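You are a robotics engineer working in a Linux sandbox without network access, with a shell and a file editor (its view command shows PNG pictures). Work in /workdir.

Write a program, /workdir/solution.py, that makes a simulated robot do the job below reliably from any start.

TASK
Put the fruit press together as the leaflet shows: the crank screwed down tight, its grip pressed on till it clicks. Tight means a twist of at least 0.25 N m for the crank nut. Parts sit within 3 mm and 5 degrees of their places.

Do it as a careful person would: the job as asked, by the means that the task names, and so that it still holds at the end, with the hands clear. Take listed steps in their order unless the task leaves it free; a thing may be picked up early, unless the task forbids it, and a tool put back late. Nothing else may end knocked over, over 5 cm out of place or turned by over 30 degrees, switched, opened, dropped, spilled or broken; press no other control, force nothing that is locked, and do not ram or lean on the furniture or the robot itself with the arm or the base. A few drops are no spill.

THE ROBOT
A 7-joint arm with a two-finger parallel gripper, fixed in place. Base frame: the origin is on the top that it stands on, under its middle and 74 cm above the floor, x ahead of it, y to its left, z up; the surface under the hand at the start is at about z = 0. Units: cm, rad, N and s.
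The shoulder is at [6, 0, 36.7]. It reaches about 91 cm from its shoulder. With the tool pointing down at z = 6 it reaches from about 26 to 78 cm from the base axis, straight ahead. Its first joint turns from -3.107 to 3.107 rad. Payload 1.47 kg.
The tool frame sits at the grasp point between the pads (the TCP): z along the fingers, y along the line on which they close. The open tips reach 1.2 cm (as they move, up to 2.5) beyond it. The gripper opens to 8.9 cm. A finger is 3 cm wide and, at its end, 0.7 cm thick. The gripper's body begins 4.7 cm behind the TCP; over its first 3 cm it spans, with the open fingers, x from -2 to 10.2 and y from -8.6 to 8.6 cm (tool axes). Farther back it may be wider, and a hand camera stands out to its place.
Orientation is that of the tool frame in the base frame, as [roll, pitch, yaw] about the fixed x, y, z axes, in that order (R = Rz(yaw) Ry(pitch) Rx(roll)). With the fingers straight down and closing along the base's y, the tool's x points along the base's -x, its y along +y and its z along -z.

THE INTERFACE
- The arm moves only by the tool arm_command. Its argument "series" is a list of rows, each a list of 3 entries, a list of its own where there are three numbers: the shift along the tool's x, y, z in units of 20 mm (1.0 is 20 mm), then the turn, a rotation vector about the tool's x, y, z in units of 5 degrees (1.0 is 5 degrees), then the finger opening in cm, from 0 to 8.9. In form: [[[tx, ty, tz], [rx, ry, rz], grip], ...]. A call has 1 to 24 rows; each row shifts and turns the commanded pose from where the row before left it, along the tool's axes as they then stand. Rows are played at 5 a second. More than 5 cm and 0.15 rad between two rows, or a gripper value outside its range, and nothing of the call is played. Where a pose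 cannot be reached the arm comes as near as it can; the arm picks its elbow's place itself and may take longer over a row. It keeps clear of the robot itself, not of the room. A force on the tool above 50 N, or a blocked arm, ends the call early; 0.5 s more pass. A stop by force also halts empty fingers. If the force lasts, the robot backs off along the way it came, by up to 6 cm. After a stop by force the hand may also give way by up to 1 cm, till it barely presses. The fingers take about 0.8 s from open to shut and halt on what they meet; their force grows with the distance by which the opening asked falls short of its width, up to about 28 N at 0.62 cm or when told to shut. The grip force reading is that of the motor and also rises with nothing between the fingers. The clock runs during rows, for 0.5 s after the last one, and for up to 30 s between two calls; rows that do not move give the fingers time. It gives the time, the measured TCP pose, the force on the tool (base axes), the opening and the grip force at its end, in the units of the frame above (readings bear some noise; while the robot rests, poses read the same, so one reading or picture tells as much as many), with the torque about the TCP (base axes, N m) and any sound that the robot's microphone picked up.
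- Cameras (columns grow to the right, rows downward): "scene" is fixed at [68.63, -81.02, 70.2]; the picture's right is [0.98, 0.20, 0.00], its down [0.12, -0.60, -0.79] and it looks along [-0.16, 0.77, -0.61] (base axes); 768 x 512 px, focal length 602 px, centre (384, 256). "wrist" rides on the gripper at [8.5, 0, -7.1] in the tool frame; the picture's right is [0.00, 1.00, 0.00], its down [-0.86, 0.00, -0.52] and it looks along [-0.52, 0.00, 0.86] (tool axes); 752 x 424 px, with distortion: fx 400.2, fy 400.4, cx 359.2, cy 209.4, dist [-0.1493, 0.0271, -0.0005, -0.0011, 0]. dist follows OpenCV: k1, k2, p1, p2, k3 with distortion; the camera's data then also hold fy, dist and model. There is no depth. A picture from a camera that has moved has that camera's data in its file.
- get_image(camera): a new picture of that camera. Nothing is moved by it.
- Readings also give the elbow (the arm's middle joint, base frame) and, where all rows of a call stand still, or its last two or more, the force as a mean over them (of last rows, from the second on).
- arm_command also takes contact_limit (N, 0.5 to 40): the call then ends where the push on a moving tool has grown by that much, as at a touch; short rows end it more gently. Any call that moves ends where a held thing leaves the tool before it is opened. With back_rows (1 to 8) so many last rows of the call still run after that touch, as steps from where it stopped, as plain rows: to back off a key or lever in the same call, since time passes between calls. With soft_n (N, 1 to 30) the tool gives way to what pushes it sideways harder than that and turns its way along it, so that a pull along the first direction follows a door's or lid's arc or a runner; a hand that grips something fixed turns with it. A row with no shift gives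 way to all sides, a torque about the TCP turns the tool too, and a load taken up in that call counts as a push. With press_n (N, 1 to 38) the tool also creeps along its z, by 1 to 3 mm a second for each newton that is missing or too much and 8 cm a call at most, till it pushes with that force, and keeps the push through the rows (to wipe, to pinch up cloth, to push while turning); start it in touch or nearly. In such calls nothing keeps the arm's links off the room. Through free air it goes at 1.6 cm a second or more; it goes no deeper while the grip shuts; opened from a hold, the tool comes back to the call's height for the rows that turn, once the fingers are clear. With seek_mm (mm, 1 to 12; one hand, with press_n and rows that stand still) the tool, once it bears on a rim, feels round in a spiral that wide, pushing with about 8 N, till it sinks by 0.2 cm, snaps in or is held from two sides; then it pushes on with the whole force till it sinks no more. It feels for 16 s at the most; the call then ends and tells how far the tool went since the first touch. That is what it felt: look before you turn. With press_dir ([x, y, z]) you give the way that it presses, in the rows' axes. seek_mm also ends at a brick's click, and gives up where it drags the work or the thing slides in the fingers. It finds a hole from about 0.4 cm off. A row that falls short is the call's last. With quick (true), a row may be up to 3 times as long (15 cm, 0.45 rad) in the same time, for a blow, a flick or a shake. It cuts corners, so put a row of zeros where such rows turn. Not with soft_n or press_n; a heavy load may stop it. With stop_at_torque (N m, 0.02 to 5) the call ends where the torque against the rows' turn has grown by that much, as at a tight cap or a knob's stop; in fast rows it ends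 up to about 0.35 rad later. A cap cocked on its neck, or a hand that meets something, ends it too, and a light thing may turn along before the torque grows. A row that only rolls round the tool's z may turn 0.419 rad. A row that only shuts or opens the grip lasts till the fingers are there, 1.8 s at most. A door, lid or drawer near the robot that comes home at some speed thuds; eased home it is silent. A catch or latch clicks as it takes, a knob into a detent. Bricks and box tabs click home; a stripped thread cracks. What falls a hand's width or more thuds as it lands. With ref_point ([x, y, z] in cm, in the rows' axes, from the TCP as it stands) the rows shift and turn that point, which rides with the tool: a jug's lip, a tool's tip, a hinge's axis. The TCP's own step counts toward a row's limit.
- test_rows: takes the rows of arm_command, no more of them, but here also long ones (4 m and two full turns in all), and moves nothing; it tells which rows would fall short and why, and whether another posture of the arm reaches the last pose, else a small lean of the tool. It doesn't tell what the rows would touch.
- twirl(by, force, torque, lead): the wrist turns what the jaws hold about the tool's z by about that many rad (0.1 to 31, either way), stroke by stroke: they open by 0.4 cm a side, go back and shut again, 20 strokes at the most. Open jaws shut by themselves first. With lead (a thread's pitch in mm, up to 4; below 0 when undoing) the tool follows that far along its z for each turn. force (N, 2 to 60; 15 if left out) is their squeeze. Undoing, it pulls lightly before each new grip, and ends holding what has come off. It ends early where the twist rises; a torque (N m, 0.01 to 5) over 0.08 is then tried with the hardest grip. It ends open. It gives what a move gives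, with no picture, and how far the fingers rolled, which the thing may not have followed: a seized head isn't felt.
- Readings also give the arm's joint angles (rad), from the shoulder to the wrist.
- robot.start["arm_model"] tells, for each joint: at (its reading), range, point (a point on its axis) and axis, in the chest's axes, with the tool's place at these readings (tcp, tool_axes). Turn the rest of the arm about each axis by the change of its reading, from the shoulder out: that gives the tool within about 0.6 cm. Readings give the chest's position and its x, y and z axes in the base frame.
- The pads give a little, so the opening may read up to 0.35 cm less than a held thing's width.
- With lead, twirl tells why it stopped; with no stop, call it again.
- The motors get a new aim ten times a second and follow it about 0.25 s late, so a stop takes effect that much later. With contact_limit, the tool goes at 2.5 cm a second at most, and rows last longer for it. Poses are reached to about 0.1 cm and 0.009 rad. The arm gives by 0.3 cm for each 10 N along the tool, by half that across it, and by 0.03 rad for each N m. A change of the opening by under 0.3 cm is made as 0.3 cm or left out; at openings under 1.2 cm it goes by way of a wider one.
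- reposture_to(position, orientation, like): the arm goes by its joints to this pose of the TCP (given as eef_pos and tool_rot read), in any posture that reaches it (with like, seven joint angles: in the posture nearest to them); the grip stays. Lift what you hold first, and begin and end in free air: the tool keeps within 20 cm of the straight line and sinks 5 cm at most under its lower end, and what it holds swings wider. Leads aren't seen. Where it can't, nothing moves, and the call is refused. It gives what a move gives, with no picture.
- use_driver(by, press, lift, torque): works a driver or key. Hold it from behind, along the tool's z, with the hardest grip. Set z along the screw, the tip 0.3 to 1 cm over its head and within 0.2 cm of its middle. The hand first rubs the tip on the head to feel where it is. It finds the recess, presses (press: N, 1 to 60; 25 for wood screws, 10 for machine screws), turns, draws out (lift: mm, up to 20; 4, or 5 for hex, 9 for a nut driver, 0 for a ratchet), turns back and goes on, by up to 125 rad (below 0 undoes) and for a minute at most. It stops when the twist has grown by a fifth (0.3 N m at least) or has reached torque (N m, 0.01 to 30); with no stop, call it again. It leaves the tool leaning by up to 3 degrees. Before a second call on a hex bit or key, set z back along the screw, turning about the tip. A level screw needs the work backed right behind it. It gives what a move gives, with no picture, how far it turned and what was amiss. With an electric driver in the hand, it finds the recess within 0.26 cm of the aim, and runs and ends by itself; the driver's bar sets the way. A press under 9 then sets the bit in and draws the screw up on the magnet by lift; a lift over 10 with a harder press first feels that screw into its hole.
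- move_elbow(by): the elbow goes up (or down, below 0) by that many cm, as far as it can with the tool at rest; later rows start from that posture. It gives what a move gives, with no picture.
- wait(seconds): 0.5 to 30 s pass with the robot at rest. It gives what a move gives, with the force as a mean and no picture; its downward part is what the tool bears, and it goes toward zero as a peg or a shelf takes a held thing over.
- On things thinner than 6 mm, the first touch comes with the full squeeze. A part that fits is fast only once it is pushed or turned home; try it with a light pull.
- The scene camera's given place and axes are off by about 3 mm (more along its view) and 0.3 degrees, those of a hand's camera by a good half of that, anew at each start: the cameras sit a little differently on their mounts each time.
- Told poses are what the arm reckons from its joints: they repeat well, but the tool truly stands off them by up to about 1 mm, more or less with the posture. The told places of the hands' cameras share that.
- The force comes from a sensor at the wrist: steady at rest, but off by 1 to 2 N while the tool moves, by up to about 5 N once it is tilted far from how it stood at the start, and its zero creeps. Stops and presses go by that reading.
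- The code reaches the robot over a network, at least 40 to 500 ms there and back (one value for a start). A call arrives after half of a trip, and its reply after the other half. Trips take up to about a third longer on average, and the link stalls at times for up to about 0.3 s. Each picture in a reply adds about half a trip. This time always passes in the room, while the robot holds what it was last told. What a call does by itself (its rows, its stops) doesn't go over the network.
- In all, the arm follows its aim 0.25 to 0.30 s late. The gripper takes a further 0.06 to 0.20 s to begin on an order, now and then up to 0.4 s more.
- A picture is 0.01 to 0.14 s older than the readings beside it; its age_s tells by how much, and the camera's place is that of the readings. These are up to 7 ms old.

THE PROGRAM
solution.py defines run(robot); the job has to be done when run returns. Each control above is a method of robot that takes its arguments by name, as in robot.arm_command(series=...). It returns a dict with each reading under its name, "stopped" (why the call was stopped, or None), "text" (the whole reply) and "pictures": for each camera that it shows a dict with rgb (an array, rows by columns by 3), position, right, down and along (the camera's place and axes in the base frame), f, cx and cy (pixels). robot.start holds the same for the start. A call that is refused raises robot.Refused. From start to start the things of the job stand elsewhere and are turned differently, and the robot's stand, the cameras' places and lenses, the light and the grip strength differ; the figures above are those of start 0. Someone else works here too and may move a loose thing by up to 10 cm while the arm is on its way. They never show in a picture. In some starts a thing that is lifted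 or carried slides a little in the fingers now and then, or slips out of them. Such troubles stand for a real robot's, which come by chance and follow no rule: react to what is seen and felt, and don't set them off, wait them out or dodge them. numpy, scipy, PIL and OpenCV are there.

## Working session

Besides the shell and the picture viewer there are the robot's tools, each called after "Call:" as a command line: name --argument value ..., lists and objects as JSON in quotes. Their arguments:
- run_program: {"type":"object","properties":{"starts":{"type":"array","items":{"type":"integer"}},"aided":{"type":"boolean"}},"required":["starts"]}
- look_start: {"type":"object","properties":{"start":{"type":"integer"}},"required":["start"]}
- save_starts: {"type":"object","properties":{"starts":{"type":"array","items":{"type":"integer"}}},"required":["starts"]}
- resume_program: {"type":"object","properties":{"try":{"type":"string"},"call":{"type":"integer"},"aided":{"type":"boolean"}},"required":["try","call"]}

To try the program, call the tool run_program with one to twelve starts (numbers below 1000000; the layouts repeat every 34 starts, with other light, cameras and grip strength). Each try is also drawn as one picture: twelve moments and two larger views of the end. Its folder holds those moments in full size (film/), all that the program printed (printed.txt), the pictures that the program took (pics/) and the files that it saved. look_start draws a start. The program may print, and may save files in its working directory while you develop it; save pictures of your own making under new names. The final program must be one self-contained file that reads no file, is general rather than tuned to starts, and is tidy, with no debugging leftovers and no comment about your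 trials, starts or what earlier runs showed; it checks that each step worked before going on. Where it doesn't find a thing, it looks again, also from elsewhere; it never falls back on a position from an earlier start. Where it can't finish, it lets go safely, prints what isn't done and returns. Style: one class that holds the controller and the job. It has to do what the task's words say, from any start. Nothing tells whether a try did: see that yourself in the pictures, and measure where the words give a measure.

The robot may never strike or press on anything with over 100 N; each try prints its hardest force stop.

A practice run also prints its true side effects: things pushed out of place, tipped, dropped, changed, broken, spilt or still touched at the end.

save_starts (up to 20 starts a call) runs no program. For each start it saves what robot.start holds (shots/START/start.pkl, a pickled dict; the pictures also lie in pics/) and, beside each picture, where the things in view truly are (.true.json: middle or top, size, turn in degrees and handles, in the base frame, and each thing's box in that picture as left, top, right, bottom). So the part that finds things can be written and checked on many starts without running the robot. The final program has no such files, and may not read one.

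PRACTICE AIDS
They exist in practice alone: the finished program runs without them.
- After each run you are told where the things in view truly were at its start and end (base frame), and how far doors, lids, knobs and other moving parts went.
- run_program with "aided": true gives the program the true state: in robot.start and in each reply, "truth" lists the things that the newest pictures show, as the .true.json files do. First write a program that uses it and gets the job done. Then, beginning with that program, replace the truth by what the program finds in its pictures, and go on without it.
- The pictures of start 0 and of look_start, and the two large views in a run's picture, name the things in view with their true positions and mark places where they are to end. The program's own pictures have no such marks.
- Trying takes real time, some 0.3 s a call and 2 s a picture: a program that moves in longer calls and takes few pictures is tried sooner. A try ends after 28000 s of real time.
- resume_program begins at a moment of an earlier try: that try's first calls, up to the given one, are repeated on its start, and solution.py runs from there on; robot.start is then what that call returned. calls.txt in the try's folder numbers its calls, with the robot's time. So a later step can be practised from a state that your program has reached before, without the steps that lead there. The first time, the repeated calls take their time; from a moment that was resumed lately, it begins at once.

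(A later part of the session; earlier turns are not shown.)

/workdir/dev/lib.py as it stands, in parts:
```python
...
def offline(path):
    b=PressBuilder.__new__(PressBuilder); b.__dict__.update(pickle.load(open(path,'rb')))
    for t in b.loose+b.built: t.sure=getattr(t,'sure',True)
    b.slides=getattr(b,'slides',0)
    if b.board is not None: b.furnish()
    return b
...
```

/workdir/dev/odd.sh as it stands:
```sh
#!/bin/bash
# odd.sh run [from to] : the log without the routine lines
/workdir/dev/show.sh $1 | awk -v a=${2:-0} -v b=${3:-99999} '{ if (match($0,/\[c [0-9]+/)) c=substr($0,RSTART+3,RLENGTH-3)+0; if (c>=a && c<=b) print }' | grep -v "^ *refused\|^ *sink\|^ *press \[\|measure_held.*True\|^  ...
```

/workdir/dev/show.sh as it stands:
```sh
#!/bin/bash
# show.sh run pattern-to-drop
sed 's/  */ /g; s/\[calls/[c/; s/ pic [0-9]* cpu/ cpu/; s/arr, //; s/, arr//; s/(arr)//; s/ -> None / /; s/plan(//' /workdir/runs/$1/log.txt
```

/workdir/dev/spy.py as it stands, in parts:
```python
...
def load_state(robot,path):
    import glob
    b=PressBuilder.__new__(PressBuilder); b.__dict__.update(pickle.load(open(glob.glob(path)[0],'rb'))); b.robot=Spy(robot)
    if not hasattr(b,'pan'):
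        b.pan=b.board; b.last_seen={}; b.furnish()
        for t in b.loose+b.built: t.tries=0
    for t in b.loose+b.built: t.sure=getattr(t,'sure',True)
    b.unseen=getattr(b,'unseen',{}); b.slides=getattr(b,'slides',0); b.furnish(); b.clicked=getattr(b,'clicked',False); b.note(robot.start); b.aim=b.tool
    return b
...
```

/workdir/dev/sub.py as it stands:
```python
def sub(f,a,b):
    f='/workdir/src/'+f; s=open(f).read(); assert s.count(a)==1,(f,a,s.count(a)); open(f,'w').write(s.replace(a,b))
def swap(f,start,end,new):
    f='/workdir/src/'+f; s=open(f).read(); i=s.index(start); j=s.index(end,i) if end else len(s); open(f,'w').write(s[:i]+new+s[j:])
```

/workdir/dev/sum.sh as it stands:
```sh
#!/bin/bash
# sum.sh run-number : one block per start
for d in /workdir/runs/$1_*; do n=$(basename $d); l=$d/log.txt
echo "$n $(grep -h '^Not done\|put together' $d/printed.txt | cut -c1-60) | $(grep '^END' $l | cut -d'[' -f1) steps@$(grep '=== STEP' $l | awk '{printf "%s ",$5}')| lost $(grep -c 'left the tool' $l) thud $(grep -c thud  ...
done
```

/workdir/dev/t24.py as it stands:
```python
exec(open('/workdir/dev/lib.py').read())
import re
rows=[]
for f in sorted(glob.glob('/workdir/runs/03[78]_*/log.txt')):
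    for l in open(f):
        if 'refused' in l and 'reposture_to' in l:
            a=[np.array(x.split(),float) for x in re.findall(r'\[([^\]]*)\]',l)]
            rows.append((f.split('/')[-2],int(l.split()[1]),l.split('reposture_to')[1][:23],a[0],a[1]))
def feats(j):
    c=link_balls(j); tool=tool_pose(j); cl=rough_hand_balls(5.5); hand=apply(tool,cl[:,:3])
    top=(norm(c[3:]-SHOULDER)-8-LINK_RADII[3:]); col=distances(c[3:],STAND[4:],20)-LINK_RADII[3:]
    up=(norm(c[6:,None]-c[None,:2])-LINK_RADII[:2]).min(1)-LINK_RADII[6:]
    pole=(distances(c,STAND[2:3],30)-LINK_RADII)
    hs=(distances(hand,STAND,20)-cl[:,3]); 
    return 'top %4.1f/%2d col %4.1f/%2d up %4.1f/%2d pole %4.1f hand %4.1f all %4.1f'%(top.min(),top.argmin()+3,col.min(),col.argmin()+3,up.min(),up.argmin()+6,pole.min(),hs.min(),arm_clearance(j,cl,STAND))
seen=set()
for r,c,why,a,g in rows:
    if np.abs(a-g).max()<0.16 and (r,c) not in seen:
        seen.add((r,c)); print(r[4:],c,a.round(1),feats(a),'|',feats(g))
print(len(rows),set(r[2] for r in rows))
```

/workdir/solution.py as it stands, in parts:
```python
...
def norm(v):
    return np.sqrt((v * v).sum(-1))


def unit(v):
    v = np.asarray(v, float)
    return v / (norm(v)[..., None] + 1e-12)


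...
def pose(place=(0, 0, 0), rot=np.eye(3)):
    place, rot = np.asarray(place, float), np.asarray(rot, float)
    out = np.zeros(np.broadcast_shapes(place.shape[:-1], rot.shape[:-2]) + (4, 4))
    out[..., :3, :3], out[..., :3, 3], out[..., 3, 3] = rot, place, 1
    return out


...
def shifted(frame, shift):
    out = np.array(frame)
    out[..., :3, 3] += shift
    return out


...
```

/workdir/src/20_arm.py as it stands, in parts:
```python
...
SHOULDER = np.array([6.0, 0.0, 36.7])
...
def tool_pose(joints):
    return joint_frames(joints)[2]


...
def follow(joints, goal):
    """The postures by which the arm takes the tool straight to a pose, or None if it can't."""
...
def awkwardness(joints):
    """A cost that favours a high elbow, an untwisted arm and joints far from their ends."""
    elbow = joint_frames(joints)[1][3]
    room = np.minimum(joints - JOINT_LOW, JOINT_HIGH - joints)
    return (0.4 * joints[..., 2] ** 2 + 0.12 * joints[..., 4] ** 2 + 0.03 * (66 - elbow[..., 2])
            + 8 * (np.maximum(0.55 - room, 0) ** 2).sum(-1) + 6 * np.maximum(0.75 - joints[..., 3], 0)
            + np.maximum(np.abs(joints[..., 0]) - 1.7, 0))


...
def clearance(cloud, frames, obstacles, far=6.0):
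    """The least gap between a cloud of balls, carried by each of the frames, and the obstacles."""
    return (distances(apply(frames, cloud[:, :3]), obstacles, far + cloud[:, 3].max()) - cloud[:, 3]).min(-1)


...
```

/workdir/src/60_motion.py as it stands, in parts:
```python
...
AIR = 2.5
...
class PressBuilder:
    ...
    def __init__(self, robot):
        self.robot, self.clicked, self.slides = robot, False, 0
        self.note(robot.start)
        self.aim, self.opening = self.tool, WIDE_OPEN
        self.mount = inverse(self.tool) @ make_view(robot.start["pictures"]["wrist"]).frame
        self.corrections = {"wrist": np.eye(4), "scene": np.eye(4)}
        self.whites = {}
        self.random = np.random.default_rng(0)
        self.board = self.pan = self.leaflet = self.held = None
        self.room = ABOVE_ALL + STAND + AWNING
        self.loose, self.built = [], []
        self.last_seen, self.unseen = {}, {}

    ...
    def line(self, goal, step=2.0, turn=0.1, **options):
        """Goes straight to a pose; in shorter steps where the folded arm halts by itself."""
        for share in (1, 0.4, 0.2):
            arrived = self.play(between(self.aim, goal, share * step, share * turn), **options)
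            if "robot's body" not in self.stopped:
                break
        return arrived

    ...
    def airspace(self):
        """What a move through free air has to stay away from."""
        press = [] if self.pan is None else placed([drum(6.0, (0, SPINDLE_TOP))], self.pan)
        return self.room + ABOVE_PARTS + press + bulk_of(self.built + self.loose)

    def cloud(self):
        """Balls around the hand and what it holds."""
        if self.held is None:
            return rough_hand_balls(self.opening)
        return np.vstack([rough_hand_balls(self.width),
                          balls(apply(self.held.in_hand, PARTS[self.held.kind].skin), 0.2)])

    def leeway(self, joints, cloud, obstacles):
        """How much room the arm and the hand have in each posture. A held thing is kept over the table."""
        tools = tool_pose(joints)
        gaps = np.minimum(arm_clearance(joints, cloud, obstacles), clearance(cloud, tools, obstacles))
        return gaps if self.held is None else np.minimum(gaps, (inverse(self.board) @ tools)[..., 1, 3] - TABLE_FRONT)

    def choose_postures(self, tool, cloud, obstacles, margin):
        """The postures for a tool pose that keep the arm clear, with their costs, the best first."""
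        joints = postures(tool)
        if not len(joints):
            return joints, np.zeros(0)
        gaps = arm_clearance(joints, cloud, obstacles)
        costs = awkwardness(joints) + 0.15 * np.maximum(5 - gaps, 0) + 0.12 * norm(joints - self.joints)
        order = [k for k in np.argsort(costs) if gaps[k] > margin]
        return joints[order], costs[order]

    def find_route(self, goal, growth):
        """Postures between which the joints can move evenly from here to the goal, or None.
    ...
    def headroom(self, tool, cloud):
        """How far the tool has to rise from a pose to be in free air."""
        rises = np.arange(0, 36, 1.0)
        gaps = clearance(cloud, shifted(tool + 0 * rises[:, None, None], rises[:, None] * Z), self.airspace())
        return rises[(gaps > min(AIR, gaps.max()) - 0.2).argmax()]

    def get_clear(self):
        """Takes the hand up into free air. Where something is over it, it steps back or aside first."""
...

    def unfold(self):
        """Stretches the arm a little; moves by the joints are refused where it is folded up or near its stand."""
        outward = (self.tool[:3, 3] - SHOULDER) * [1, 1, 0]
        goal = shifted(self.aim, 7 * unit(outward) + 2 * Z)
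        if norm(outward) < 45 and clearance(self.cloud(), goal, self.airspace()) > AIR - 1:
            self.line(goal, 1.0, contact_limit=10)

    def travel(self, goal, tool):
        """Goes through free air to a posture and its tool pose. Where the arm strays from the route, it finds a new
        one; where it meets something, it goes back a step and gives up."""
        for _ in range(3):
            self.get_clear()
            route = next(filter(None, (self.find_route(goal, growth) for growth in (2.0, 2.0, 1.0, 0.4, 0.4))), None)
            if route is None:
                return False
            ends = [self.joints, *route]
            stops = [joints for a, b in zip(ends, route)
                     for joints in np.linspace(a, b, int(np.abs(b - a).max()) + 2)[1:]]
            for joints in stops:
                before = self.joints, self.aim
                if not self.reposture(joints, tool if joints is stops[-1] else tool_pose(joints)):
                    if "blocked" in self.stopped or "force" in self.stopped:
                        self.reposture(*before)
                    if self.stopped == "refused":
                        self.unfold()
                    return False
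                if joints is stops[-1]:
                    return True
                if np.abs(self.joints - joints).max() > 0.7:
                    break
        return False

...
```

Call:
run_program --starts '[109,132,124,110,113,117,118,112]'

```text
start 109: the program ran to its end; ended at 1802 s after 1060 calls; force stops 0; side effects: none; picture: runs/040_start109/film.png
truly, at the start (base frame, cm): oak stave middle [26.0, 25.9, 3.3], turned -15.0 degrees; oak stave middle [32.4, 24.0, 1.9], turned -128.0 degrees; oak stave middle [36.8, 16.9, 1.9], turned 55.0 degrees; oak stave middle [37.4, 33.6, 1.2], turned 46.0 degrees; oak stave middle [29.0, 41.2, 5.3], turned 105.0 degrees; oak stave middle [20.0, 35.2, 1.9], turned 133.0 degrees; oak stave middle [21.1, 18.7, 1.9], turned 69.0 degrees; oak stave middle [58.5, 8.4, 1.9], turned -142.0 degrees; slotted ring middle [47.3, -24.7, 1.9], turned 81.0 degrees; pressing plunger middle [76.6, -23.7, 7.0], turned -27.0 degrees; spacer block middle [59.6, -32.4, 2.9], turned -53.0 degrees; thrust washer middle [24.9, 13.6, 1.8], turned 90.0 degrees; crank nut middle [61.6, -5.5, 2.7], turned 82.0 degrees; crank grip middle [23.9, 3.4, 2.6], turned -107.0 degrees; press pan middle [41.5, -0.9, 11.1], turned -45.0 degrees; fruit press board middle [44.2, 1.8, 1.6], turned -45.0 degrees
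truly, at the end (base frame, cm): oak stave middle [46.4, 3.9, 10.2], turned -45.0 degrees; oak stave middle [38.6, -3.9, 10.2], turned 135.0 degrees; oak stave middle [38.6, 3.9, 10.2], turned 46.0 degrees; oak stave middle [42.5, -5.5, 10.2], turned 0.0 degrees; oak stave middle [42.5, 5.5, 10.2], turned 0.0 degrees; oak stave middle [48.0, 0.0, 10.2], turned 90.0 degrees; oak stave middle [37.0, 0.1, 10.2], turned 90.0 degrees; oak stave middle [46.4, -3.9, 10.2], turned -136.0 degrees; slotted ring middle [42.5, 0.0, 14.5], turned 90.0 degrees; pressing plunger middle [42.6, 0.0, 10.4], turned 77.0 degrees; spacer block middle [42.5, -0.1, 17.5], turned 4.0 degrees; thrust washer middle [42.5, 0.0, 19.4], turned -172.0 degrees; crank nut middle [43.8, -1.3, 22.0], turned -45.0 degrees; crank grip middle [46.8, -4.4, 24.4], turned -142.0 degrees; press pan middle [41.5, -0.9, 11.1], turned -45.0 degrees; fruit press board middle [44.2, 1.8, 1.6], turned -45.0 degrees
The press is put together.

start 132: the program ran to its end; ended at 1957 s after 1090 calls; force stops 0; side effects: none; picture: runs/040_start132/film.png
truly, at the start (base frame, cm): oak stave middle [36.3, 64.8, 3.4], turned -95.0 degrees; oak stave middle [31.2, 71.3, 6.7], turned 24.0 degrees; oak stave middle [46.1, 70.8, 1.9], turned -123.0 degrees; oak stave middle [30.1, 64.3, 1.9], turned -170.0 degrees; oak stave middle [48.0, 59.6, 1.9], turned -7.0 degrees; oak stave middle [37.8, 42.8, 1.9], turned 102.0 degrees; oak stave middle [29.1, 47.2, 1.9], turned -170.0 degrees; oak stave middle [50.0, 40.6, 5.3], turned -108.0 degrees; slotted ring middle [25.5, 8.5, 2.0], turned -90.0 degrees; pressing plunger middle [35.0, -9.0, 7.0], turned -140.0 degrees; spacer block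 middle [21.4, -9.8, 2.9], turned -34.0 degrees; thrust washer middle [17.7, 51.1, 1.8], turned -126.0 degrees; crank nut middle [45.0, 19.3, 2.7], turned 76.0 degrees; crank grip middle [25.3, 56.8, 2.6], turned 134.0 degrees; press pan middle [28.7, 30.0, 11.1], turned -90.0 degrees; fruit press board middle [32.5, 30.0, 1.6], turned -90.0 degrees
truly, at the end (base frame, cm): oak stave middle [35.6, 29.9, 10.2], turned -90.0 degrees; oak stave middle [30.0, 24.5, 10.2], turned -180.0 degrees; oak stave middle [30.1, 35.5, 10.2], turned 0.0 degrees; oak stave middle [24.5, 30.0, 10.2], turned -90.0 degrees; oak stave middle [26.2, 33.9, 10.2], turned 45.0 degrees; oak stave middle [26.2, 26.1, 10.2], turned -45.0 degrees; oak stave middle [34.0, 33.8, 10.2], turned -45.0 degrees; oak stave middle [33.9, 26.0, 10.2], turned -135.0 degrees; slotted ring middle [30.1, 29.9, 14.5], turned 0.0 degrees; pressing plunger middle [30.1, 29.9, 10.4], turned -89.0 degrees; spacer block middle [30.1, 29.9, 17.5], turned -171.0 degrees; thrust washer middle [30.0, 30.0, 19.4], turned -123.0 degrees; crank nut middle [31.9, 29.9, 22.0], turned -1.0 degrees; crank grip middle [36.2, 29.8, 24.4], turned 132.0 degrees; press pan middle [28.7, 30.0, 11.1], turned -90.0 degrees; fruit press board middle [32.5, 30.0, 1.6], turned -90.0 degrees
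The press is put together.

start 124: the program ran to its end; ended at 1709 s after 911 calls; force stops 0; side effects: none; picture: runs/040_start124/film.png
truly, at the start (base frame, cm): oak stave middle [26.0, 5.6, 1.9], turned -85.0 degrees; oak stave middle [31.2, 23.4, 6.7], turned 70.0 degrees; oak stave middle [28.6, 18.1, 1.9], turned 179.0 degrees; oak stave middle [35.0, 31.7, 1.9], turned 88.0 degrees; oak stave middle [38.0, 5.6, 1.9], turned -29.0 degrees; oak stave middle [50.6, 14.8, 1.4], turned 145.0 degrees; oak stave middle [39.1, 9.7, 2.9], turned -161.0 degrees; oak stave middle [54.8, 9.5, 0.5], turned 109.0 degrees; slotted ring middle [20.7, -31.3, 2.0], turned 167.0 degrees; pressing plunger middle [41.4, -48.6, 7.0], turned 65.0 degrees; spacer block middle [21.9, -51.9, 2.9], turned -137.0 degrees; thrust washer middle [22.2, 12.6, 1.8], turned 79.0 degrees; crank nut middle [45.9, -32.9, 2.7], turned 80.0 degrees; crank grip middle [25.2, 24.4, 2.6], turned 147.0 degrees; fruit press leaflet middle [59.5, -38.0, 13.3], turned -90.0 degrees; press pan middle [28.7, -10.0, 11.1], turned -90.0 degrees
truly, at the end (base frame, cm): oak stave middle [30.0, -15.5, 10.2], turned -1.0 degrees; oak stave middle [33.9, -6.2, 10.2], turned -45.0 degrees; oak stave middle [35.5, -10.0, 10.2], turned -90.0 degrees; oak stave middle [26.1, -6.2, 10.2], turned -135.0 degrees; oak stave middle [26.1, -13.9, 10.2], turned -45.0 degrees; oak stave middle [33.9, -13.9, 10.2], turned 44.0 degrees; oak stave middle [30.0, -4.6, 10.2], turned 0.0 degrees; oak stave middle [24.5, -10.0, 10.2], turned -90.0 degrees; slotted ring middle [30.0, -10.1, 14.5], turned 180.0 degrees; pressing plunger middle [30.1, -10.1, 10.4], turned -174.0 degrees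; spacer block middle [30.0, -10.1, 17.5], turned -76.0 degrees; thrust washer middle [30.1, -10.1, 19.4], turned -176.0 degrees; crank nut middle [31.4, -11.3, 22.0], turned -43.0 degrees; crank grip middle [34.6, -14.2, 24.4], turned 55.0 degrees; press pan middle [28.7, -10.0, 11.1], turned -90.0 degrees; fruit press board middle [32.5, -10.0, 1.6], turned -90.0 degrees
The press is put together.

start 110: the program ran to its end; ended at 2366 s after 1346 calls; force stops 0; side effects: none; picture: runs/040_start110/film.png
truly, at the start (base frame, cm): oak stave middle [28.5, 9.1, 1.9], turned 179.0 degrees; oak stave middle [36.5, -5.5, 3.3], turned -82.0 degrees; oak stave middle [29.9, -2.4, 1.9], turned 176.0 degrees; oak stave middle [43.3, 0.1, 3.6], turned 95.0 degrees; oak stave middle [50.5, -4.4, 0.5], turned 180.0 degrees; oak stave middle [43.9, 11.6, 1.9], turned 93.0 degrees; oak stave middle [36.2, 0.2, 3.4], turned -72.0 degrees; oak stave middle [45.5, -35.5, 1.9], turned 174.0 degrees; slotted ring middle [25.1, -55.0, 2.0], turned 149.0 degrees; pressing plunger middle [36.4, -75.4, 6.4], turned -152.0 degrees; spacer block middle [20.5, -71.9, 2.9], turned -22.0 degrees; thrust washer middle [16.9, -12.6, 1.8], turned 21.0 degrees; crank nut middle [44.4, -53.4, 2.7], turned -69.0 degrees; crank grip middle [26.3, -16.9, 2.6], turned 68.0 degrees; press pan middle [28.7, -30.0, 11.1], turned -90.0 degrees; fruit press board middle [32.5, -30.0, 1.6], turned -90.0 degrees
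truly, at the end (base frame, cm): oak stave middle [35.4, -30.0, 10.2], turned -90.0 degrees; oak stave middle [30.0, -35.5, 10.2], turned 180.0 degrees; oak stave middle [26.0, -33.9, 10.2], turned -45.0 degrees; oak stave middle [33.8, -26.1, 10.2], turned 135.0 degrees; oak stave middle [30.0, -24.5, 10.2], turned 0.0 degrees; oak stave middle [26.1, -26.1, 10.2], turned 45.0 degrees; oak stave middle [24.5, -30.0, 10.2], turned 89.0 degrees; oak stave middle [33.8, -33.9, 10.2], turned 45.0 degrees; slotted ring middle [30.0, -30.0, 14.5], turned 135.0 degrees; pressing plunger middle [30.0, -30.0, 10.4], turned -171.0 degrees; spacer block middle [29.9, -29.9, 17.5], turned 49.0 degrees; thrust washer middle [30.0, -30.0, 19.4], turned 107.0 degrees; crank nut middle [28.5, -28.8, 22.0], turned 141.0 degrees; crank grip middle [25.2, -26.1, 24.4], turned 69.0 degrees; press pan middle [28.6, -30.0, 11.1], turned -90.0 degrees; fruit press board middle [32.5, -30.0, 1.6], turned -90.0 degrees
The press is put together.

start 113: the program ran to its end; ended at 1796 s after 960 calls; force stops 0; side effects: none; picture: runs/040_start113/film.png
truly, at the start (base frame, cm): oak stave middle [31.2, 10.9, 1.9], turned 54.0 degrees; oak stave middle [13.2, 32.6, 1.2], turned -45.0 degrees; oak stave middle [22.5, 37.2, 2.7], turned -31.0 degrees; oak stave middle [27.8, 26.8, 1.9], turned 46.0 degrees; oak stave middle [21.5, 19.9, 1.9], turned 26.0 degrees; oak stave middle [37.7, 17.8, 1.9], turned -141.0 degrees; oak stave middle [27.6, 42.2, 5.3], turned 122.0 degrees; oak stave middle [54.2, 17.9, 5.3], turned -160.0 degrees; slotted ring middle [53.0, -15.3, 2.0], turned 139.0 degrees; pressing plunger middle [74.4, -21.3, 7.0], turned 102.0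 degrees; spacer block middle [61.2, -26.1, 2.9], turned -57.0 degrees; thrust washer middle [14.6, 22.2, 1.8], turned -48.0 degrees; crank nut middle [66.3, -6.4, 2.7], turned -168.0 degrees; crank grip middle [17.7, 8.2, 2.6], turned -43.0 degrees; press pan middle [41.5, -0.9, 11.1], turned -45.0 degrees; fruit press board middle [44.2, 1.8, 1.6], turned -45.0 degrees
truly, at the end (base frame, cm): oak stave middle [36.9, 0.1, 10.2], turned -90.0 degrees; oak stave middle [42.4, -5.5, 10.2], turned 0.0 degrees; oak stave middle [38.5, -3.8, 10.2], turned 134.0 degrees; oak stave middle [38.5, 3.9, 10.2], turned -135.0 degrees; oak stave middle [47.9, 0.1, 10.2], turned -90.0 degrees; oak stave middle [46.3, 4.0, 10.2], turned -45.0 degrees; oak stave middle [46.3, -3.8, 10.2], turned 45.0 degrees; oak stave middle [42.5, 5.6, 10.2], turned 180.0 degrees; slotted ring middle [42.4, 0.1, 14.5], turned 180.0 degrees; pressing plunger middle [42.4, 0.1, 10.4], turned -156.0 degrees; spacer block middle [42.4, -0.1, 17.5], turned -20.0 degrees; thrust washer middle [42.5, 0.0, 19.4], turned 171.0 degrees; crank nut middle [44.1, -0.9, 22.0], turned -30.0 degrees; crank grip middle [47.8, -3.1, 24.4], turned -130.0 degrees; press pan middle [41.5, -0.9, 11.1], turned -45.0 degrees; fruit press board middle [44.2, 1.8, 1.6], turned -45.0 degrees
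The press is put together.

start 117: the program ran to its end; ended at 1878 s after 1001 calls; force stops 0; side effects: none; picture: runs/040_start117/film.png
truly, at the start (base frame, cm): oak stave middle [26.9, 14.5, 3.6], turned 17.0 degrees; oak stave middle [39.0, 8.3, 1.9], turned 51.0 degrees; oak stave middle [28.7, 18.5, 1.9], turned -148.0 degrees; oak stave middle [39.7, 23.8, 5.3], turned -171.0 degrees; oak stave middle [26.3, 6.1, 1.9], turned -119.0 degrees; oak stave middle [33.5, -1.4, 1.9], turned 78.0 degrees; oak stave middle [30.4, 25.0, 6.7], turned -110.0 degrees; oak stave middle [55.0, 13.6, 5.3], turned -123.0 degrees; slotted ring middle [61.7, -40.1, 2.0], turned 137.0 degrees; pressing plunger middle [82.9, -28.0, 7.0], turned -51.0 degrees; spacer block middle [74.0, -48.9, 2.9], turned -67.0 degrees; thrust washer middle [23.3, -10.1, 0.4], turned 73.0 degrees; crank nut middle [68.7, -17.2, 2.7], turned 31.0 degrees; crank grip middle [36.8, -8.3, 2.6], turned -104.0 degrees; press pan middle [48.6, -15.1, 11.1], turned -45.0 degrees
truly, at the end (base frame, cm): oak stave middle [54.9, -14.2, 10.2], turned -90.0 degrees; oak stave middle [49.4, -19.6, 10.2], turned 0.0 degrees; oak stave middle [45.6, -10.2, 10.2], turned -135.0 degrees; oak stave middle [53.3, -10.3, 10.2], turned 135.0 degrees; oak stave middle [45.6, -18.0, 10.2], turned -45.0 degrees; oak stave middle [44.0, -14.1, 10.2], turned 90.0 degrees; oak stave middle [49.5, -8.6, 10.2], turned -180.0 degrees; oak stave middle [53.3, -18.0, 10.2], turned -136.0 degrees; slotted ring middle [49.4, -14.2, 14.5], turned 180.0 degrees; pressing plunger middle [49.4, -14.2, 10.4], turned -58.0 degrees; spacer block middle [49.4, -14.2, 17.5], turned -73.0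 degrees; thrust washer middle [49.5, -14.2, 19.4], turned -41.0 degrees; crank nut middle [47.6, -14.2, 22.0], turned -177.0 degrees; crank grip middle [43.3, -14.4, 24.4], turned -176.0 degrees; press pan middle [48.5, -15.1, 11.1], turned -45.0 degrees; fruit press board middle [51.3, -12.3, 1.6], turned -45.0 degrees
The press is put together.

start 118: the program ran to its end; ended at 1686 s after 942 calls; force stops 0; side effects: none; picture: runs/040_start118/film.png
truly, at the start (base frame, cm): oak stave middle [37.6, 2.2, 3.6], turned -33.0 degrees; oak stave middle [31.9, 0.9, 1.9], turned -150.0 degrees; oak stave middle [22.7, 19.9, 1.7], turned -104.0 degrees; oak stave middle [28.1, 25.8, 5.3], turned 140.0 degrees; oak stave middle [46.0, -0.7, 1.9], turned 37.0 degrees; oak stave middle [36.1, 9.3, 3.2], turned -14.0 degrees; oak stave middle [49.5, 13.8, 1.6], turned 78.0 degrees; oak stave middle [66.6, -2.2, 5.3], turned -104.0 degrees; slotted ring middle [54.2, -39.1, 1.8], turned -12.0 degrees; pressing plunger middle [79.2, -35.2, 7.0], turned 83.0 degrees; spacer block middle [69.3, -51.7, 2.9], turned -158.0 degrees; thrust washer middle [34.1, -7.3, 1.8], turned -31.0 degrees; crank nut middle [63.4, -20.9, 2.7], turned 51.0 degrees; crank grip middle [23.4, -5.7, 2.6], turned 130.0 degrees
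truly, at the end (base frame, cm): oak stave middle [53.4, -18.1, 10.2], turned -135.0 degrees; oak stave middle [49.5, -19.6, 10.2], turned 0.0 degrees; oak stave middle [44.0, -14.1, 10.2], turned -90.0 degrees; oak stave middle [53.4, -10.3, 10.2], turned -45.0 degrees; oak stave middle [45.6, -18.0, 10.2], turned -45.0 degrees; oak stave middle [55.0, -14.2, 10.2], turned 90.0 degrees; oak stave middle [45.6, -10.3, 10.2], turned -135.0 degrees; oak stave middle [49.5, -8.7, 10.2], turned 180.0 degrees; slotted ring middle [49.5, -14.2, 14.5], turned 45.0 degrees; pressing plunger middle [49.5, -14.2, 10.4], turned 106.0 degrees; spacer block middle [49.4, -14.2, 17.5], turned -76.0 degrees; thrust washer middle [49.5, -14.2, 19.4], turned -38.0 degrees; crank nut middle [47.6, -14.2, 22.0], turned -178.0 degrees; crank grip middle [43.3, -14.3, 24.4], turned 120.0 degrees; press pan middle [48.6, -15.1, 11.1], turned -45.0 degrees; fruit press board middle [51.3, -12.4, 1.6], turned -45.0 degrees
The press is put together.

start 112: the program ran to its end; ended at 1924 s after 1076 calls; force stops 0; side effects: none; picture: runs/040_start112/film.png
truly, at the start (base frame, cm): oak stave middle [57.6, -47.7, 2.5], turned 22.0 degrees; oak stave middle [70.4, -49.5, 1.3], turned -90.0 degrees; oak stave middle [58.9, -38.2, 6.7], turned 126.0 degrees; oak stave middle [64.9, -38.0, 6.7], turned -21.0 degrees; oak stave middle [79.8, -38.8, 1.9], turned -103.0 degrees; oak stave middle [76.8, -42.4, 3.6], turned 0.0 degrees; oak stave middle [57.9, -24.9, 1.9], turned 155.0 degrees; oak stave middle [53.3, -45.4, 1.9], turned 12.0 degrees; slotted ring middle [19.4, -20.5, 2.0], turned 73.0 degrees; pressing plunger middle [2.3, -35.6, 7.0],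 turned -152.0 degrees; spacer block middle [5.9, -22.8, 2.9], turned -139.0 degrees; thrust washer middle [62.6, -22.3, 1.8], turned -38.0 degrees; crank nut middle [17.2, -37.7, 2.7], turned 2.0 degrees; crank grip middle [60.8, -13.1, 1.2], turned 105.0 degrees; fruit press leaflet middle [11.0, -60.0, 13.3], turned 180.0 degrees; press pan middle [40.0, -28.7, 11.1], turned 180.0 degrees
truly, at the end (base frame, cm): oak stave middle [40.0, -35.6, 10.2], turned 0.0 degrees; oak stave middle [45.5, -30.1, 10.2], turned -90.0 degrees; oak stave middle [34.6, -30.0, 10.2], turned 90.0 degrees; oak stave middle [36.2, -33.9, 10.2], turned -45.0 degrees; oak stave middle [40.0, -24.5, 10.2], turned 0.0 degrees; oak stave middle [43.9, -26.2, 10.2], turned -45.0 degrees; oak stave middle [36.2, -26.1, 10.2], turned 45.0 degrees; oak stave middle [43.9, -33.9, 10.2], turned -136.0 degrees; slotted ring middle [40.0, -30.0, 14.5], turned 0.0 degrees; pressing plunger middle [40.1, -29.9, 10.4], turned -93.0 degrees; spacer block middle [39.9, -30.0, 17.5], turned -110.0 degrees; thrust washer middle [40.0, -30.0, 19.4], turned -58.0 degrees; crank nut middle [40.1, -31.9, 22.0], turned -88.0 degrees; crank grip middle [40.2, -36.2, 24.4], turned 164.0 degrees; press pan middle [40.0, -28.7, 11.1], turned 180.0 degrees; fruit press board middle [40.0, -32.5, 1.6], turned 180.0 degrees
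The press is put together.
```

```bash
cd /workdir; dev/sum.sh 040 | sed 's/The press is put together. //; s/steps@[0-9 ]*//'; grep -h "twists" runs/040*/log.txt | tr -d '[]' | awk '{m=0; for(i=2;i<=NF;i++) if($i>m) m=$i; printf "%d:%s ", NF-3, m}'; echo; grep -h "leant\|blocked\|crack\|pop" runs/040*/log.txt | cut -c1-200; grep -h "^ *tighten.*False" runs/040*/log.txt
```

```text
040_start109 | END 1056 1802.2  | lost 0 thud 0 search 1 slide 1 takeF 1 insF 0 confF 0 seek 1 setdown 3 laydown 0 findpress 0 trav 0 crash 0 warn 0
040_start110 | END 1335 2366.1  | lost 5 thud 2 search 4 slide 6 takeF 4 insF 0 confF 0 seek 4 setdown 3 laydown 0 findpress 0 trav 2 crash 0 warn 0
040_start112 | END 1074 1923.7  | lost 1 thud 1 search 2 slide 6 takeF 2 insF 0 confF 0 seek 1 setdown 1 laydown 0 findpress 0 trav 8 crash 0 warn 0
040_start113 | END 958 1795.8  | lost 0 thud 0 search 0 slide 3 takeF 0 insF 0 confF 0 seek 2 setdown 1 laydown 0 findpress 0 trav 0 crash 0 warn 0
040_start117 | END 986 1877.6  | lost 2 thud 1 search 1 slide 1 takeF 1 insF 0 confF 0 seek 2 setdown 2 laydown 0 findpress 0 trav 4 crash 0 warn 0
040_start118 | END 938 1685.8  | lost 0 thud 0 search 0 slide 0 takeF 0 insF 0 confF 0 seek 7 setdown 1 laydown 0 findpress 0 trav 0 crash 0 warn 0
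040_start124 | END 910 1708.7  | lost 0 thud 0 search 0 slide 0 takeF 0 insF 0 confF 0 seek 5 setdown 2 laydown 0 findpress 0 trav 0 crash 0 warn 0
040_start132 | END 1089 1956.8  | lost 1 thud 0 search 3 slide 6 takeF 1 insF 0 confF 0 seek 4 setdown 1 laydown 0 findpress 0 trav 0 crash 0 warn 0
28:0.68 24:0.56 29:0.64 23:0.53 30:0.54 25:0.52 26:0.52 24:0.56 29:0.6 22:0.51 29:0.52 23:0.52 28:0.55 23:0.53 29:0.6 25:0.66 
```

View /workdir/runs/040_start110/film.png

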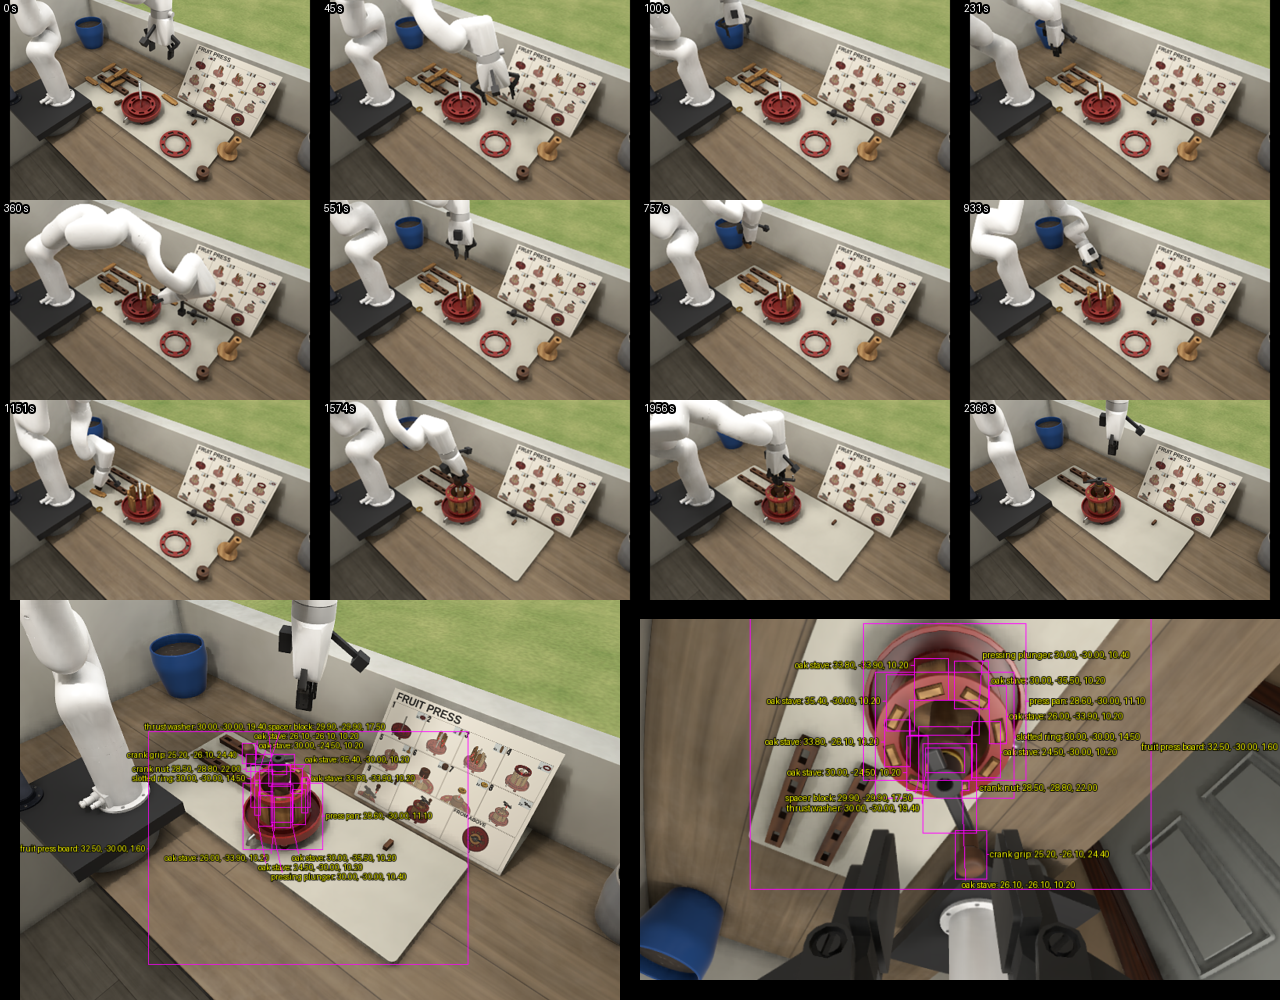

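```bash
cd /workdir && for r in 040_start112 040_start117; do grep -h "TRAVEL" runs/$r/log.txt | cut -c1-140; done; dev/odd.sh 040_start117 | grep -v "^fit_part\|^ *take.*True\|^ *slide\|plan_transfer\|twists\|seek_mm" | cut -c1-130 | sed -n 1,45p
```

```text
   TRAVEL FAILED 335 [ 0.82  0.74 -1.72  3.06 -0.86 -0.91 -2.09] [-0.59  0.63 -0.09  1.9   0.2  -0.09  0.86] 
   TRAVEL FAILED 335 [ 0.82  0.74 -1.72  3.06 -0.86 -0.91 -2.09] [-0.7   0.72  0.03  1.52  0.18  0.34 -0.31] 
   TRAVEL FAILED 335 [ 0.82  0.74 -1.72  3.06 -0.86 -0.91 -2.09] [-0.55  0.69 -0.07  1.62  0.13  0.26 -0.79] 
   TRAVEL FAILED 335 [ 0.82  0.74 -1.72  3.06 -0.86 -0.91 -2.09] [-0.57  0.76 -0.02  1.4   0.02  0.59 -1.48] 
   TRAVEL FAILED 335 [ 0.82  0.74 -1.72  3.06 -0.86 -0.91 -2.09] [-0.54  0.82 -0.15  1.3   0.02  0.57  0.45] 
   TRAVEL FAILED 335 [ 0.82  0.74 -1.72  3.06 -0.86 -0.91 -2.09] [-0.21  0.7  -0.4   1.82 -0.11 -0.01 -0.45] 
   TRAVEL FAILED 335 [ 0.82  0.74 -1.72  3.06 -0.86 -0.91 -2.09] [-0.75  0.75  0.06  1.39  0.29  0.71 -2.3 ] 
   TRAVEL FAILED 335 [ 0.82  0.74 -1.72  3.06 -0.86 -0.91 -2.09] [-0.58  0.82 -0.07  1.29 -0.01  0.56 -0.1 ] 
   TRAVEL FAILED 339 [-0.97  0.99  1.9   2.68  2.5   2.26  1.08] [-1.64  1.64  1.27  3.06  2.83  2.21  1.53] 
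   TRAVEL FAILED 342 [-1.15  1.42  1.63  2.61  2.57  2.03  1.22] [-1.64  1.64  1.27  3.06  2.83  2.21  1.53] 
   TRAVEL FAILED 346 [-1.33  1.68  1.52  2.63  2.71  1.95  1.3 ] [-1.64  1.64  1.27  3.06  2.83  2.21  1.53] 
     TRAVEL FAILED 355 [ 1.17  0.78 -1.18  2.83  2.59  2.23 -2.41] [ 1.08  0.92 -1.29  2.9   2.47  2.24 -2.55] the held thing left the tool;
=== STEP 0 call 0 clock 0
=== STEP 1 call 32 clock 50.0
=== STEP 2 call 65 clock 113.7
 set_down(1.50) -> True [c 187-203] 
review() -> True [c 239-249] 
=== STEP 3 call 249 clock 452.3
 seen_in False 1 [ 0.03 0.38 -0.21] [ 1.41 -0.39 1.17] q0.73
 close_on(3.30) -> False [c 310-312] 
 take(stave g58 w3.3 c3.7 tilt 30/60 open 5.5/5.5)) -> False [c 303-314] 
 posture off 334 [-0.11 0.7 1.22 2.82 1.59 1.6 -0.05] [ 0.3 0.34 0.87 2.83 1.74 1.98 -0.02]
 posture off 335 [-0.46 1.45 1.96 2.79 1.86 1.72 0.49] [-1.02 0.71 2.38 2.88 2.51 2.43 0.94]
 TRAVEL FAILED 339 [-0.97 0.99 1.9 2.68 2.5 2.26 1.08] [-1.64 1.64 1.27 3.06 2.83 2.21 1.53] 
 bring_over(2.30) [c 331-339] 
 TRAVEL FAILED 342 [-1.15 1.42 1.63 2.61 2.57 2.03 1.22] [-1.64 1.64 1.27 3.06 2.83 2.21 1.53] 
 bring_over(2.30) [c 340-342] 
 TRAVEL FAILED 346 [-1.33 1.68 1.52 2.63 2.71 1.95 1.3 ] [-1.64 1.64 1.27 3.06 2.83 2.21 1.53] 
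 bring_over(2.30) [c 343-346] 
 call 355 reposture_to {} F [-0.6 0.9 -0.6] M [ 0.12 -0.02 -0.17] w 2.41 | the held thing left the tool | ['heard: thud']
 TRAVEL FAILED 355 [ 1.17 0.78 -1.18 2.83 2.59 2.23 -2.41] [ 1.08 0.92 -1.29 2.9 2.47 2.24 -2.55] the held thing left the tool; th
 bring_over(2.30) [c 348-355] 
 set_down(1.50) -> False [c 348-355] 
 search(stave) [c 356-369] 
 plan_slide(stave[-23.31 8.35 1.93] t90 q0.87) -> touch( tilt 0 shift [13. -0. 0.]) [c 461-460] 
 draw(touch( tilt 0 shift [13. -0. 0.])) -> [ 9.08 -9.11 -0.06] [c 461-469] 
review() -> True [c 510-520] 
=== STEP 4 call 520 clock 974.3
=== STEP 5 call 549 clock 1027.6
=== STEP 6 call 586 clock 1102.1
 give_way([-1. -1.3 -1.2], [ 0.1 -0.15 0.16]) [c 617-619] at [ 0.13 0.14 16.24] F [-0.6 -1.6 -0.7]
=== STEP 7 call 623 clock 1173.2
=== STEP 8 call 661 clock 1244.3
 start_thread(False) -> True [c 690-697] 
 call 804 arm_command {'stop_at_torque': 0.07} F [ 0.4 -0.6 0.4] M [ 0.11 0.08 -0.03] w 3.46 | stopped in row 9: the torque grew b
 push_round(nut[-0.59 -1.86 22.11] t0 q1.00) -> True [c 804-805] 
 tighten(nut[-1.66 -0.88 22.08] t0 q1.00) -> True [c 811-841] 
screw_down() -> True [c 708-849] 
=== STEP 9 call 849 clock 1647.2
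put_grip [c 876-893] 
 call 918 arm_command {'press_n': np.float64(11.6)} F [-3.7 0.9 12. ] M [ 0.09 0.18 -0.04] w 0.0 | None | ['heard: snap']
press_on(grip[-3.81 -4.91 24.63] t1 q0.85, [ 43.25 -14.9 26.75], 38) [c 907-919] 
=== STEP 10 call 933 clock 1791.1
 tighten(nut[-1.77 -0.77 22.09] t0 q1.00) -> True [c 943-966] 
screw_down() -> True [c 934-974] 
=== STEP 11 call 974 clock 1853.7
review() -> True [c 975-985] 
```

```bash
cd /workdir && grep -m2 reposture runs/040_start117/calls.txt | cut -c1-400; sed -i 's#runs/03\[78\]_#runs/0[34][90]_#' dev/t24.py; sed -i 's#runs/0\[34\]\[90\]_\*/log.txt'"'"')):#runs/039_*/log.txt'"'"')+glob.glob('"'"'/workdir/runs/040_*/log.txt'"'"')):#' dev/t24.py; python3 dev/t24.py | cut -c1-200 | head -30
```

```text
2 4.0 s reposture_to
3 5.8 s reposture_to
start32 233 [-0.   0.5  1.4  2.8  1.5 -1.1 -0.1] top  7.6/ 7 col 10.1/ 7 up  9.2/ 6 pole  9.7 hand 14.8 all  6.0 | top  6.7/ 7 col  9.2/ 7 up  8.7/ 6 pole  8.9 hand 13.4 all  5.9
start32 1196 [-1.1  0.6  2.1  2.7  2.6 -1.  -1.2] top  7.1/13 col  9.2/13 up 10.7/12 pole 17.8 hand  5.1 all  4.3 | top  7.5/13 col  9.2/13 up 10.8/13 pole 17.6 hand  5.1 all  3.5
start110 929 [-2.5  0.6  1.9  2.6  2.6 -1.1 -2.3] top  8.6/13 col 10.9/13 up 11.5/13 pole 11.2 hand  7.0 all  4.7 | top  8.8/13 col 10.7/13 up 11.5/13 pole 10.3 hand  6.8 all  4.3
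start110 930 [-2.5  0.7  2.   2.6  2.6 -1.1 -2.3] top  8.7/13 col 10.8/13 up 11.3/13 pole 11.4 hand  7.0 all  4.5 | top  8.7/13 col 10.7/13 up 11.5/13 pole 10.7 hand  6.9 all  4.4
start117 336 [-1.1  0.9  2.2  2.9  2.5  2.4  1. ] top  5.5/ 7 col  6.1/ 7 up  7.1/ 6 pole 14.8 hand 16.0 all  4.9 | top  4.7/ 7 col  5.5/ 7 up  6.4/ 6 pole 18.5 hand 16.0 all  4.7
start117 338 [-1.1  1.1  2.   2.9  2.4  2.3  1. ] top  5.1/ 7 col  5.9/ 7 up  6.9/ 6 pole 18.1 hand 16.0 all  5.1 | top  4.7/ 7 col  5.5/ 7 up  6.4/ 6 pole 18.5 hand 16.0 all  4.7
start117 341 [-1.2  1.4  1.6  2.8  2.5  2.2  1.2] top  7.5/ 7 col  9.9/ 7 up  8.3/ 6 pole 22.0 hand 16.0 all  6.0 | top  6.2/ 7 col  8.7/ 7 up  7.3/ 6 pole 21.9 hand 16.0 all  5.9
start117 345 [-1.4  1.6  1.4  2.8  2.6  2.1  1.3] top  7.3/ 7 col  9.8/ 7 up  8.0/ 6 pole 21.6 hand 16.0 all  6.0 | top  5.9/ 7 col  8.5/ 7 up  6.9/ 6 pole 21.4 hand 16.0 all  5.9
72 {' it found no way there;'}
```

```bash
cd /workdir && python3 - <<'E'
exec(open('/workdir/dev/sub.py').read())
swap('60_motion.py','    def unfold(self):','            ends = [self.joints','''    def unfold(self):
        """Stretches the arm a little, since moves by the joints fail where it is folded up or near its stand.
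        Tells whether it did."""
        outward = (self.tool[:3, 3] - SHOULDER) * [1, 1, 0]
        goal = shifted(self.aim, 7 * unit(outward) + 2 * Z)
        return (norm(outward) < 45 and clearance(self.cloud(), goal, self.airspace()) > AIR - 1
                and self.line(goal, 1.0, contact_limit=10))

    def travel(self, goal, tool):
        """Goes through free air to a posture and its tool pose. Where the arm strays from the route, it finds a new
        one; where it meets something, it goes back a step and gives up."""
        for _ in range(3):
            self.get_clear()
            route = next(filter(None, (self.find_route(goal, growth) for growth in (2.0, 2.0, 1.0, 0.4, 0.4))), None)
            if route is None:
                if self.joints[3] > 2.6 and self.unfold():
                    continue
                return False
''')
sub('60_motion.py','''                    if self.stopped == "refused":
''','''                    if self.stopped == "refused":
                        self.refused.append(goal)
''')
sub('60_motion.py','''        order = [k for k in np.argsort(costs) if gaps[k] > margin]
''','''        costs += sum(3.0 * (norm(joints - refused) < 0.6) for refused in self.refused)
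        order = [k for k in np.argsort(costs) if gaps[k] > margin]
''')
sub('60_motion.py','''        self.loose, self.built = [], []
''','''        self.loose, self.built, self.refused = [], [], []
''')
sub('20_arm.py','''            + np.maximum(np.abs(joints[..., 0]) - 1.7, 0))''','''            + 5 * np.maximum(joints[..., 3] - 2.7, 0) + np.maximum(np.abs(joints[..., 0]) - 1.7, 0))''')
sub('20_arm.py','a high elbow, an untwisted arm and joints','a high elbow, an arm that is neither twisted nor folded up, and joints')
E
sed -i "s/b.slides=getattr(b,'slides',0)/b.slides=getattr(b,'slides',0); b.refused=getattr(b,'refused',[])/" dev/lib.py dev/spy.py
cat > /tmp/t.py <<'E'
exec(open('/workdir/dev/lib.py').read())
b=offline(glob.glob('/workdir/runs/040_start112/state_s3_*.pkl')[0])
b.joints=np.array([0.82,0.74,-1.72,3.06,-0.86,-0.91,-2.09]); b.tool=b.aim=tool_pose(b.joints); print(b.tool[:3,3],b.leeway(b.joints[None],b.cloud(),b.airspace()),b.headroom(b.aim,b.cloud()))
out=(b.tool[:3,3]-SHOULDER)*[1,1,0]; g=shifted(b.aim,7*unit(out)+2*Z); print(clearance(b.cloud(),g,b.airspace())); j=follow(b.joints,g)[-1]; print(j)
goal=np.array([-0.59,0.63,-0.09,1.9,0.2,-0.09,0.86])
print([b.find_route(goal,k) is not None for k in (2,2,1,.4,.4)]); b.joints=j; print([b.find_route(goal,k) is not None for k in (2,2,1,.4,.4)])
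E
python3 /tmp/t.py; timeout 400 python3 dev/t16.py stave 30 2>&1 | tail -3; ./build.sh; awk 'length>120' solution.py; grep -n -i "start [0-9]\|trial\|debug\|earlier run\|open(\|pickle\|truth\|print(" solution.py
```

```text
[ 32.449 -22.337  18.837] [2.112] 4.0
-2.9393065301452173
[ 0.726  0.625 -1.677  2.815 -0.984 -0.728 -1.984]
[False, False, False, False, False]
[True, True, True, True, True]
slide 4 [-44.   2.] base [32. 54.] r 60 gap 0.3
slide 4 [-11.   1.] base [31. 21.] r 33 gap 0.3
stave  {'direct': 12, 'away': 16, 'slide': 2} 50
2503 solution.py
    """A cost that favours a high elbow, an arm that is neither twisted nor folded up, and joints far from their ends."""
2485:                print("Starting the step again after:", repr(error))
2495:        print("Not done: " + ", ".join(name for name, _ in steps) if steps else "The press is put together.")
```

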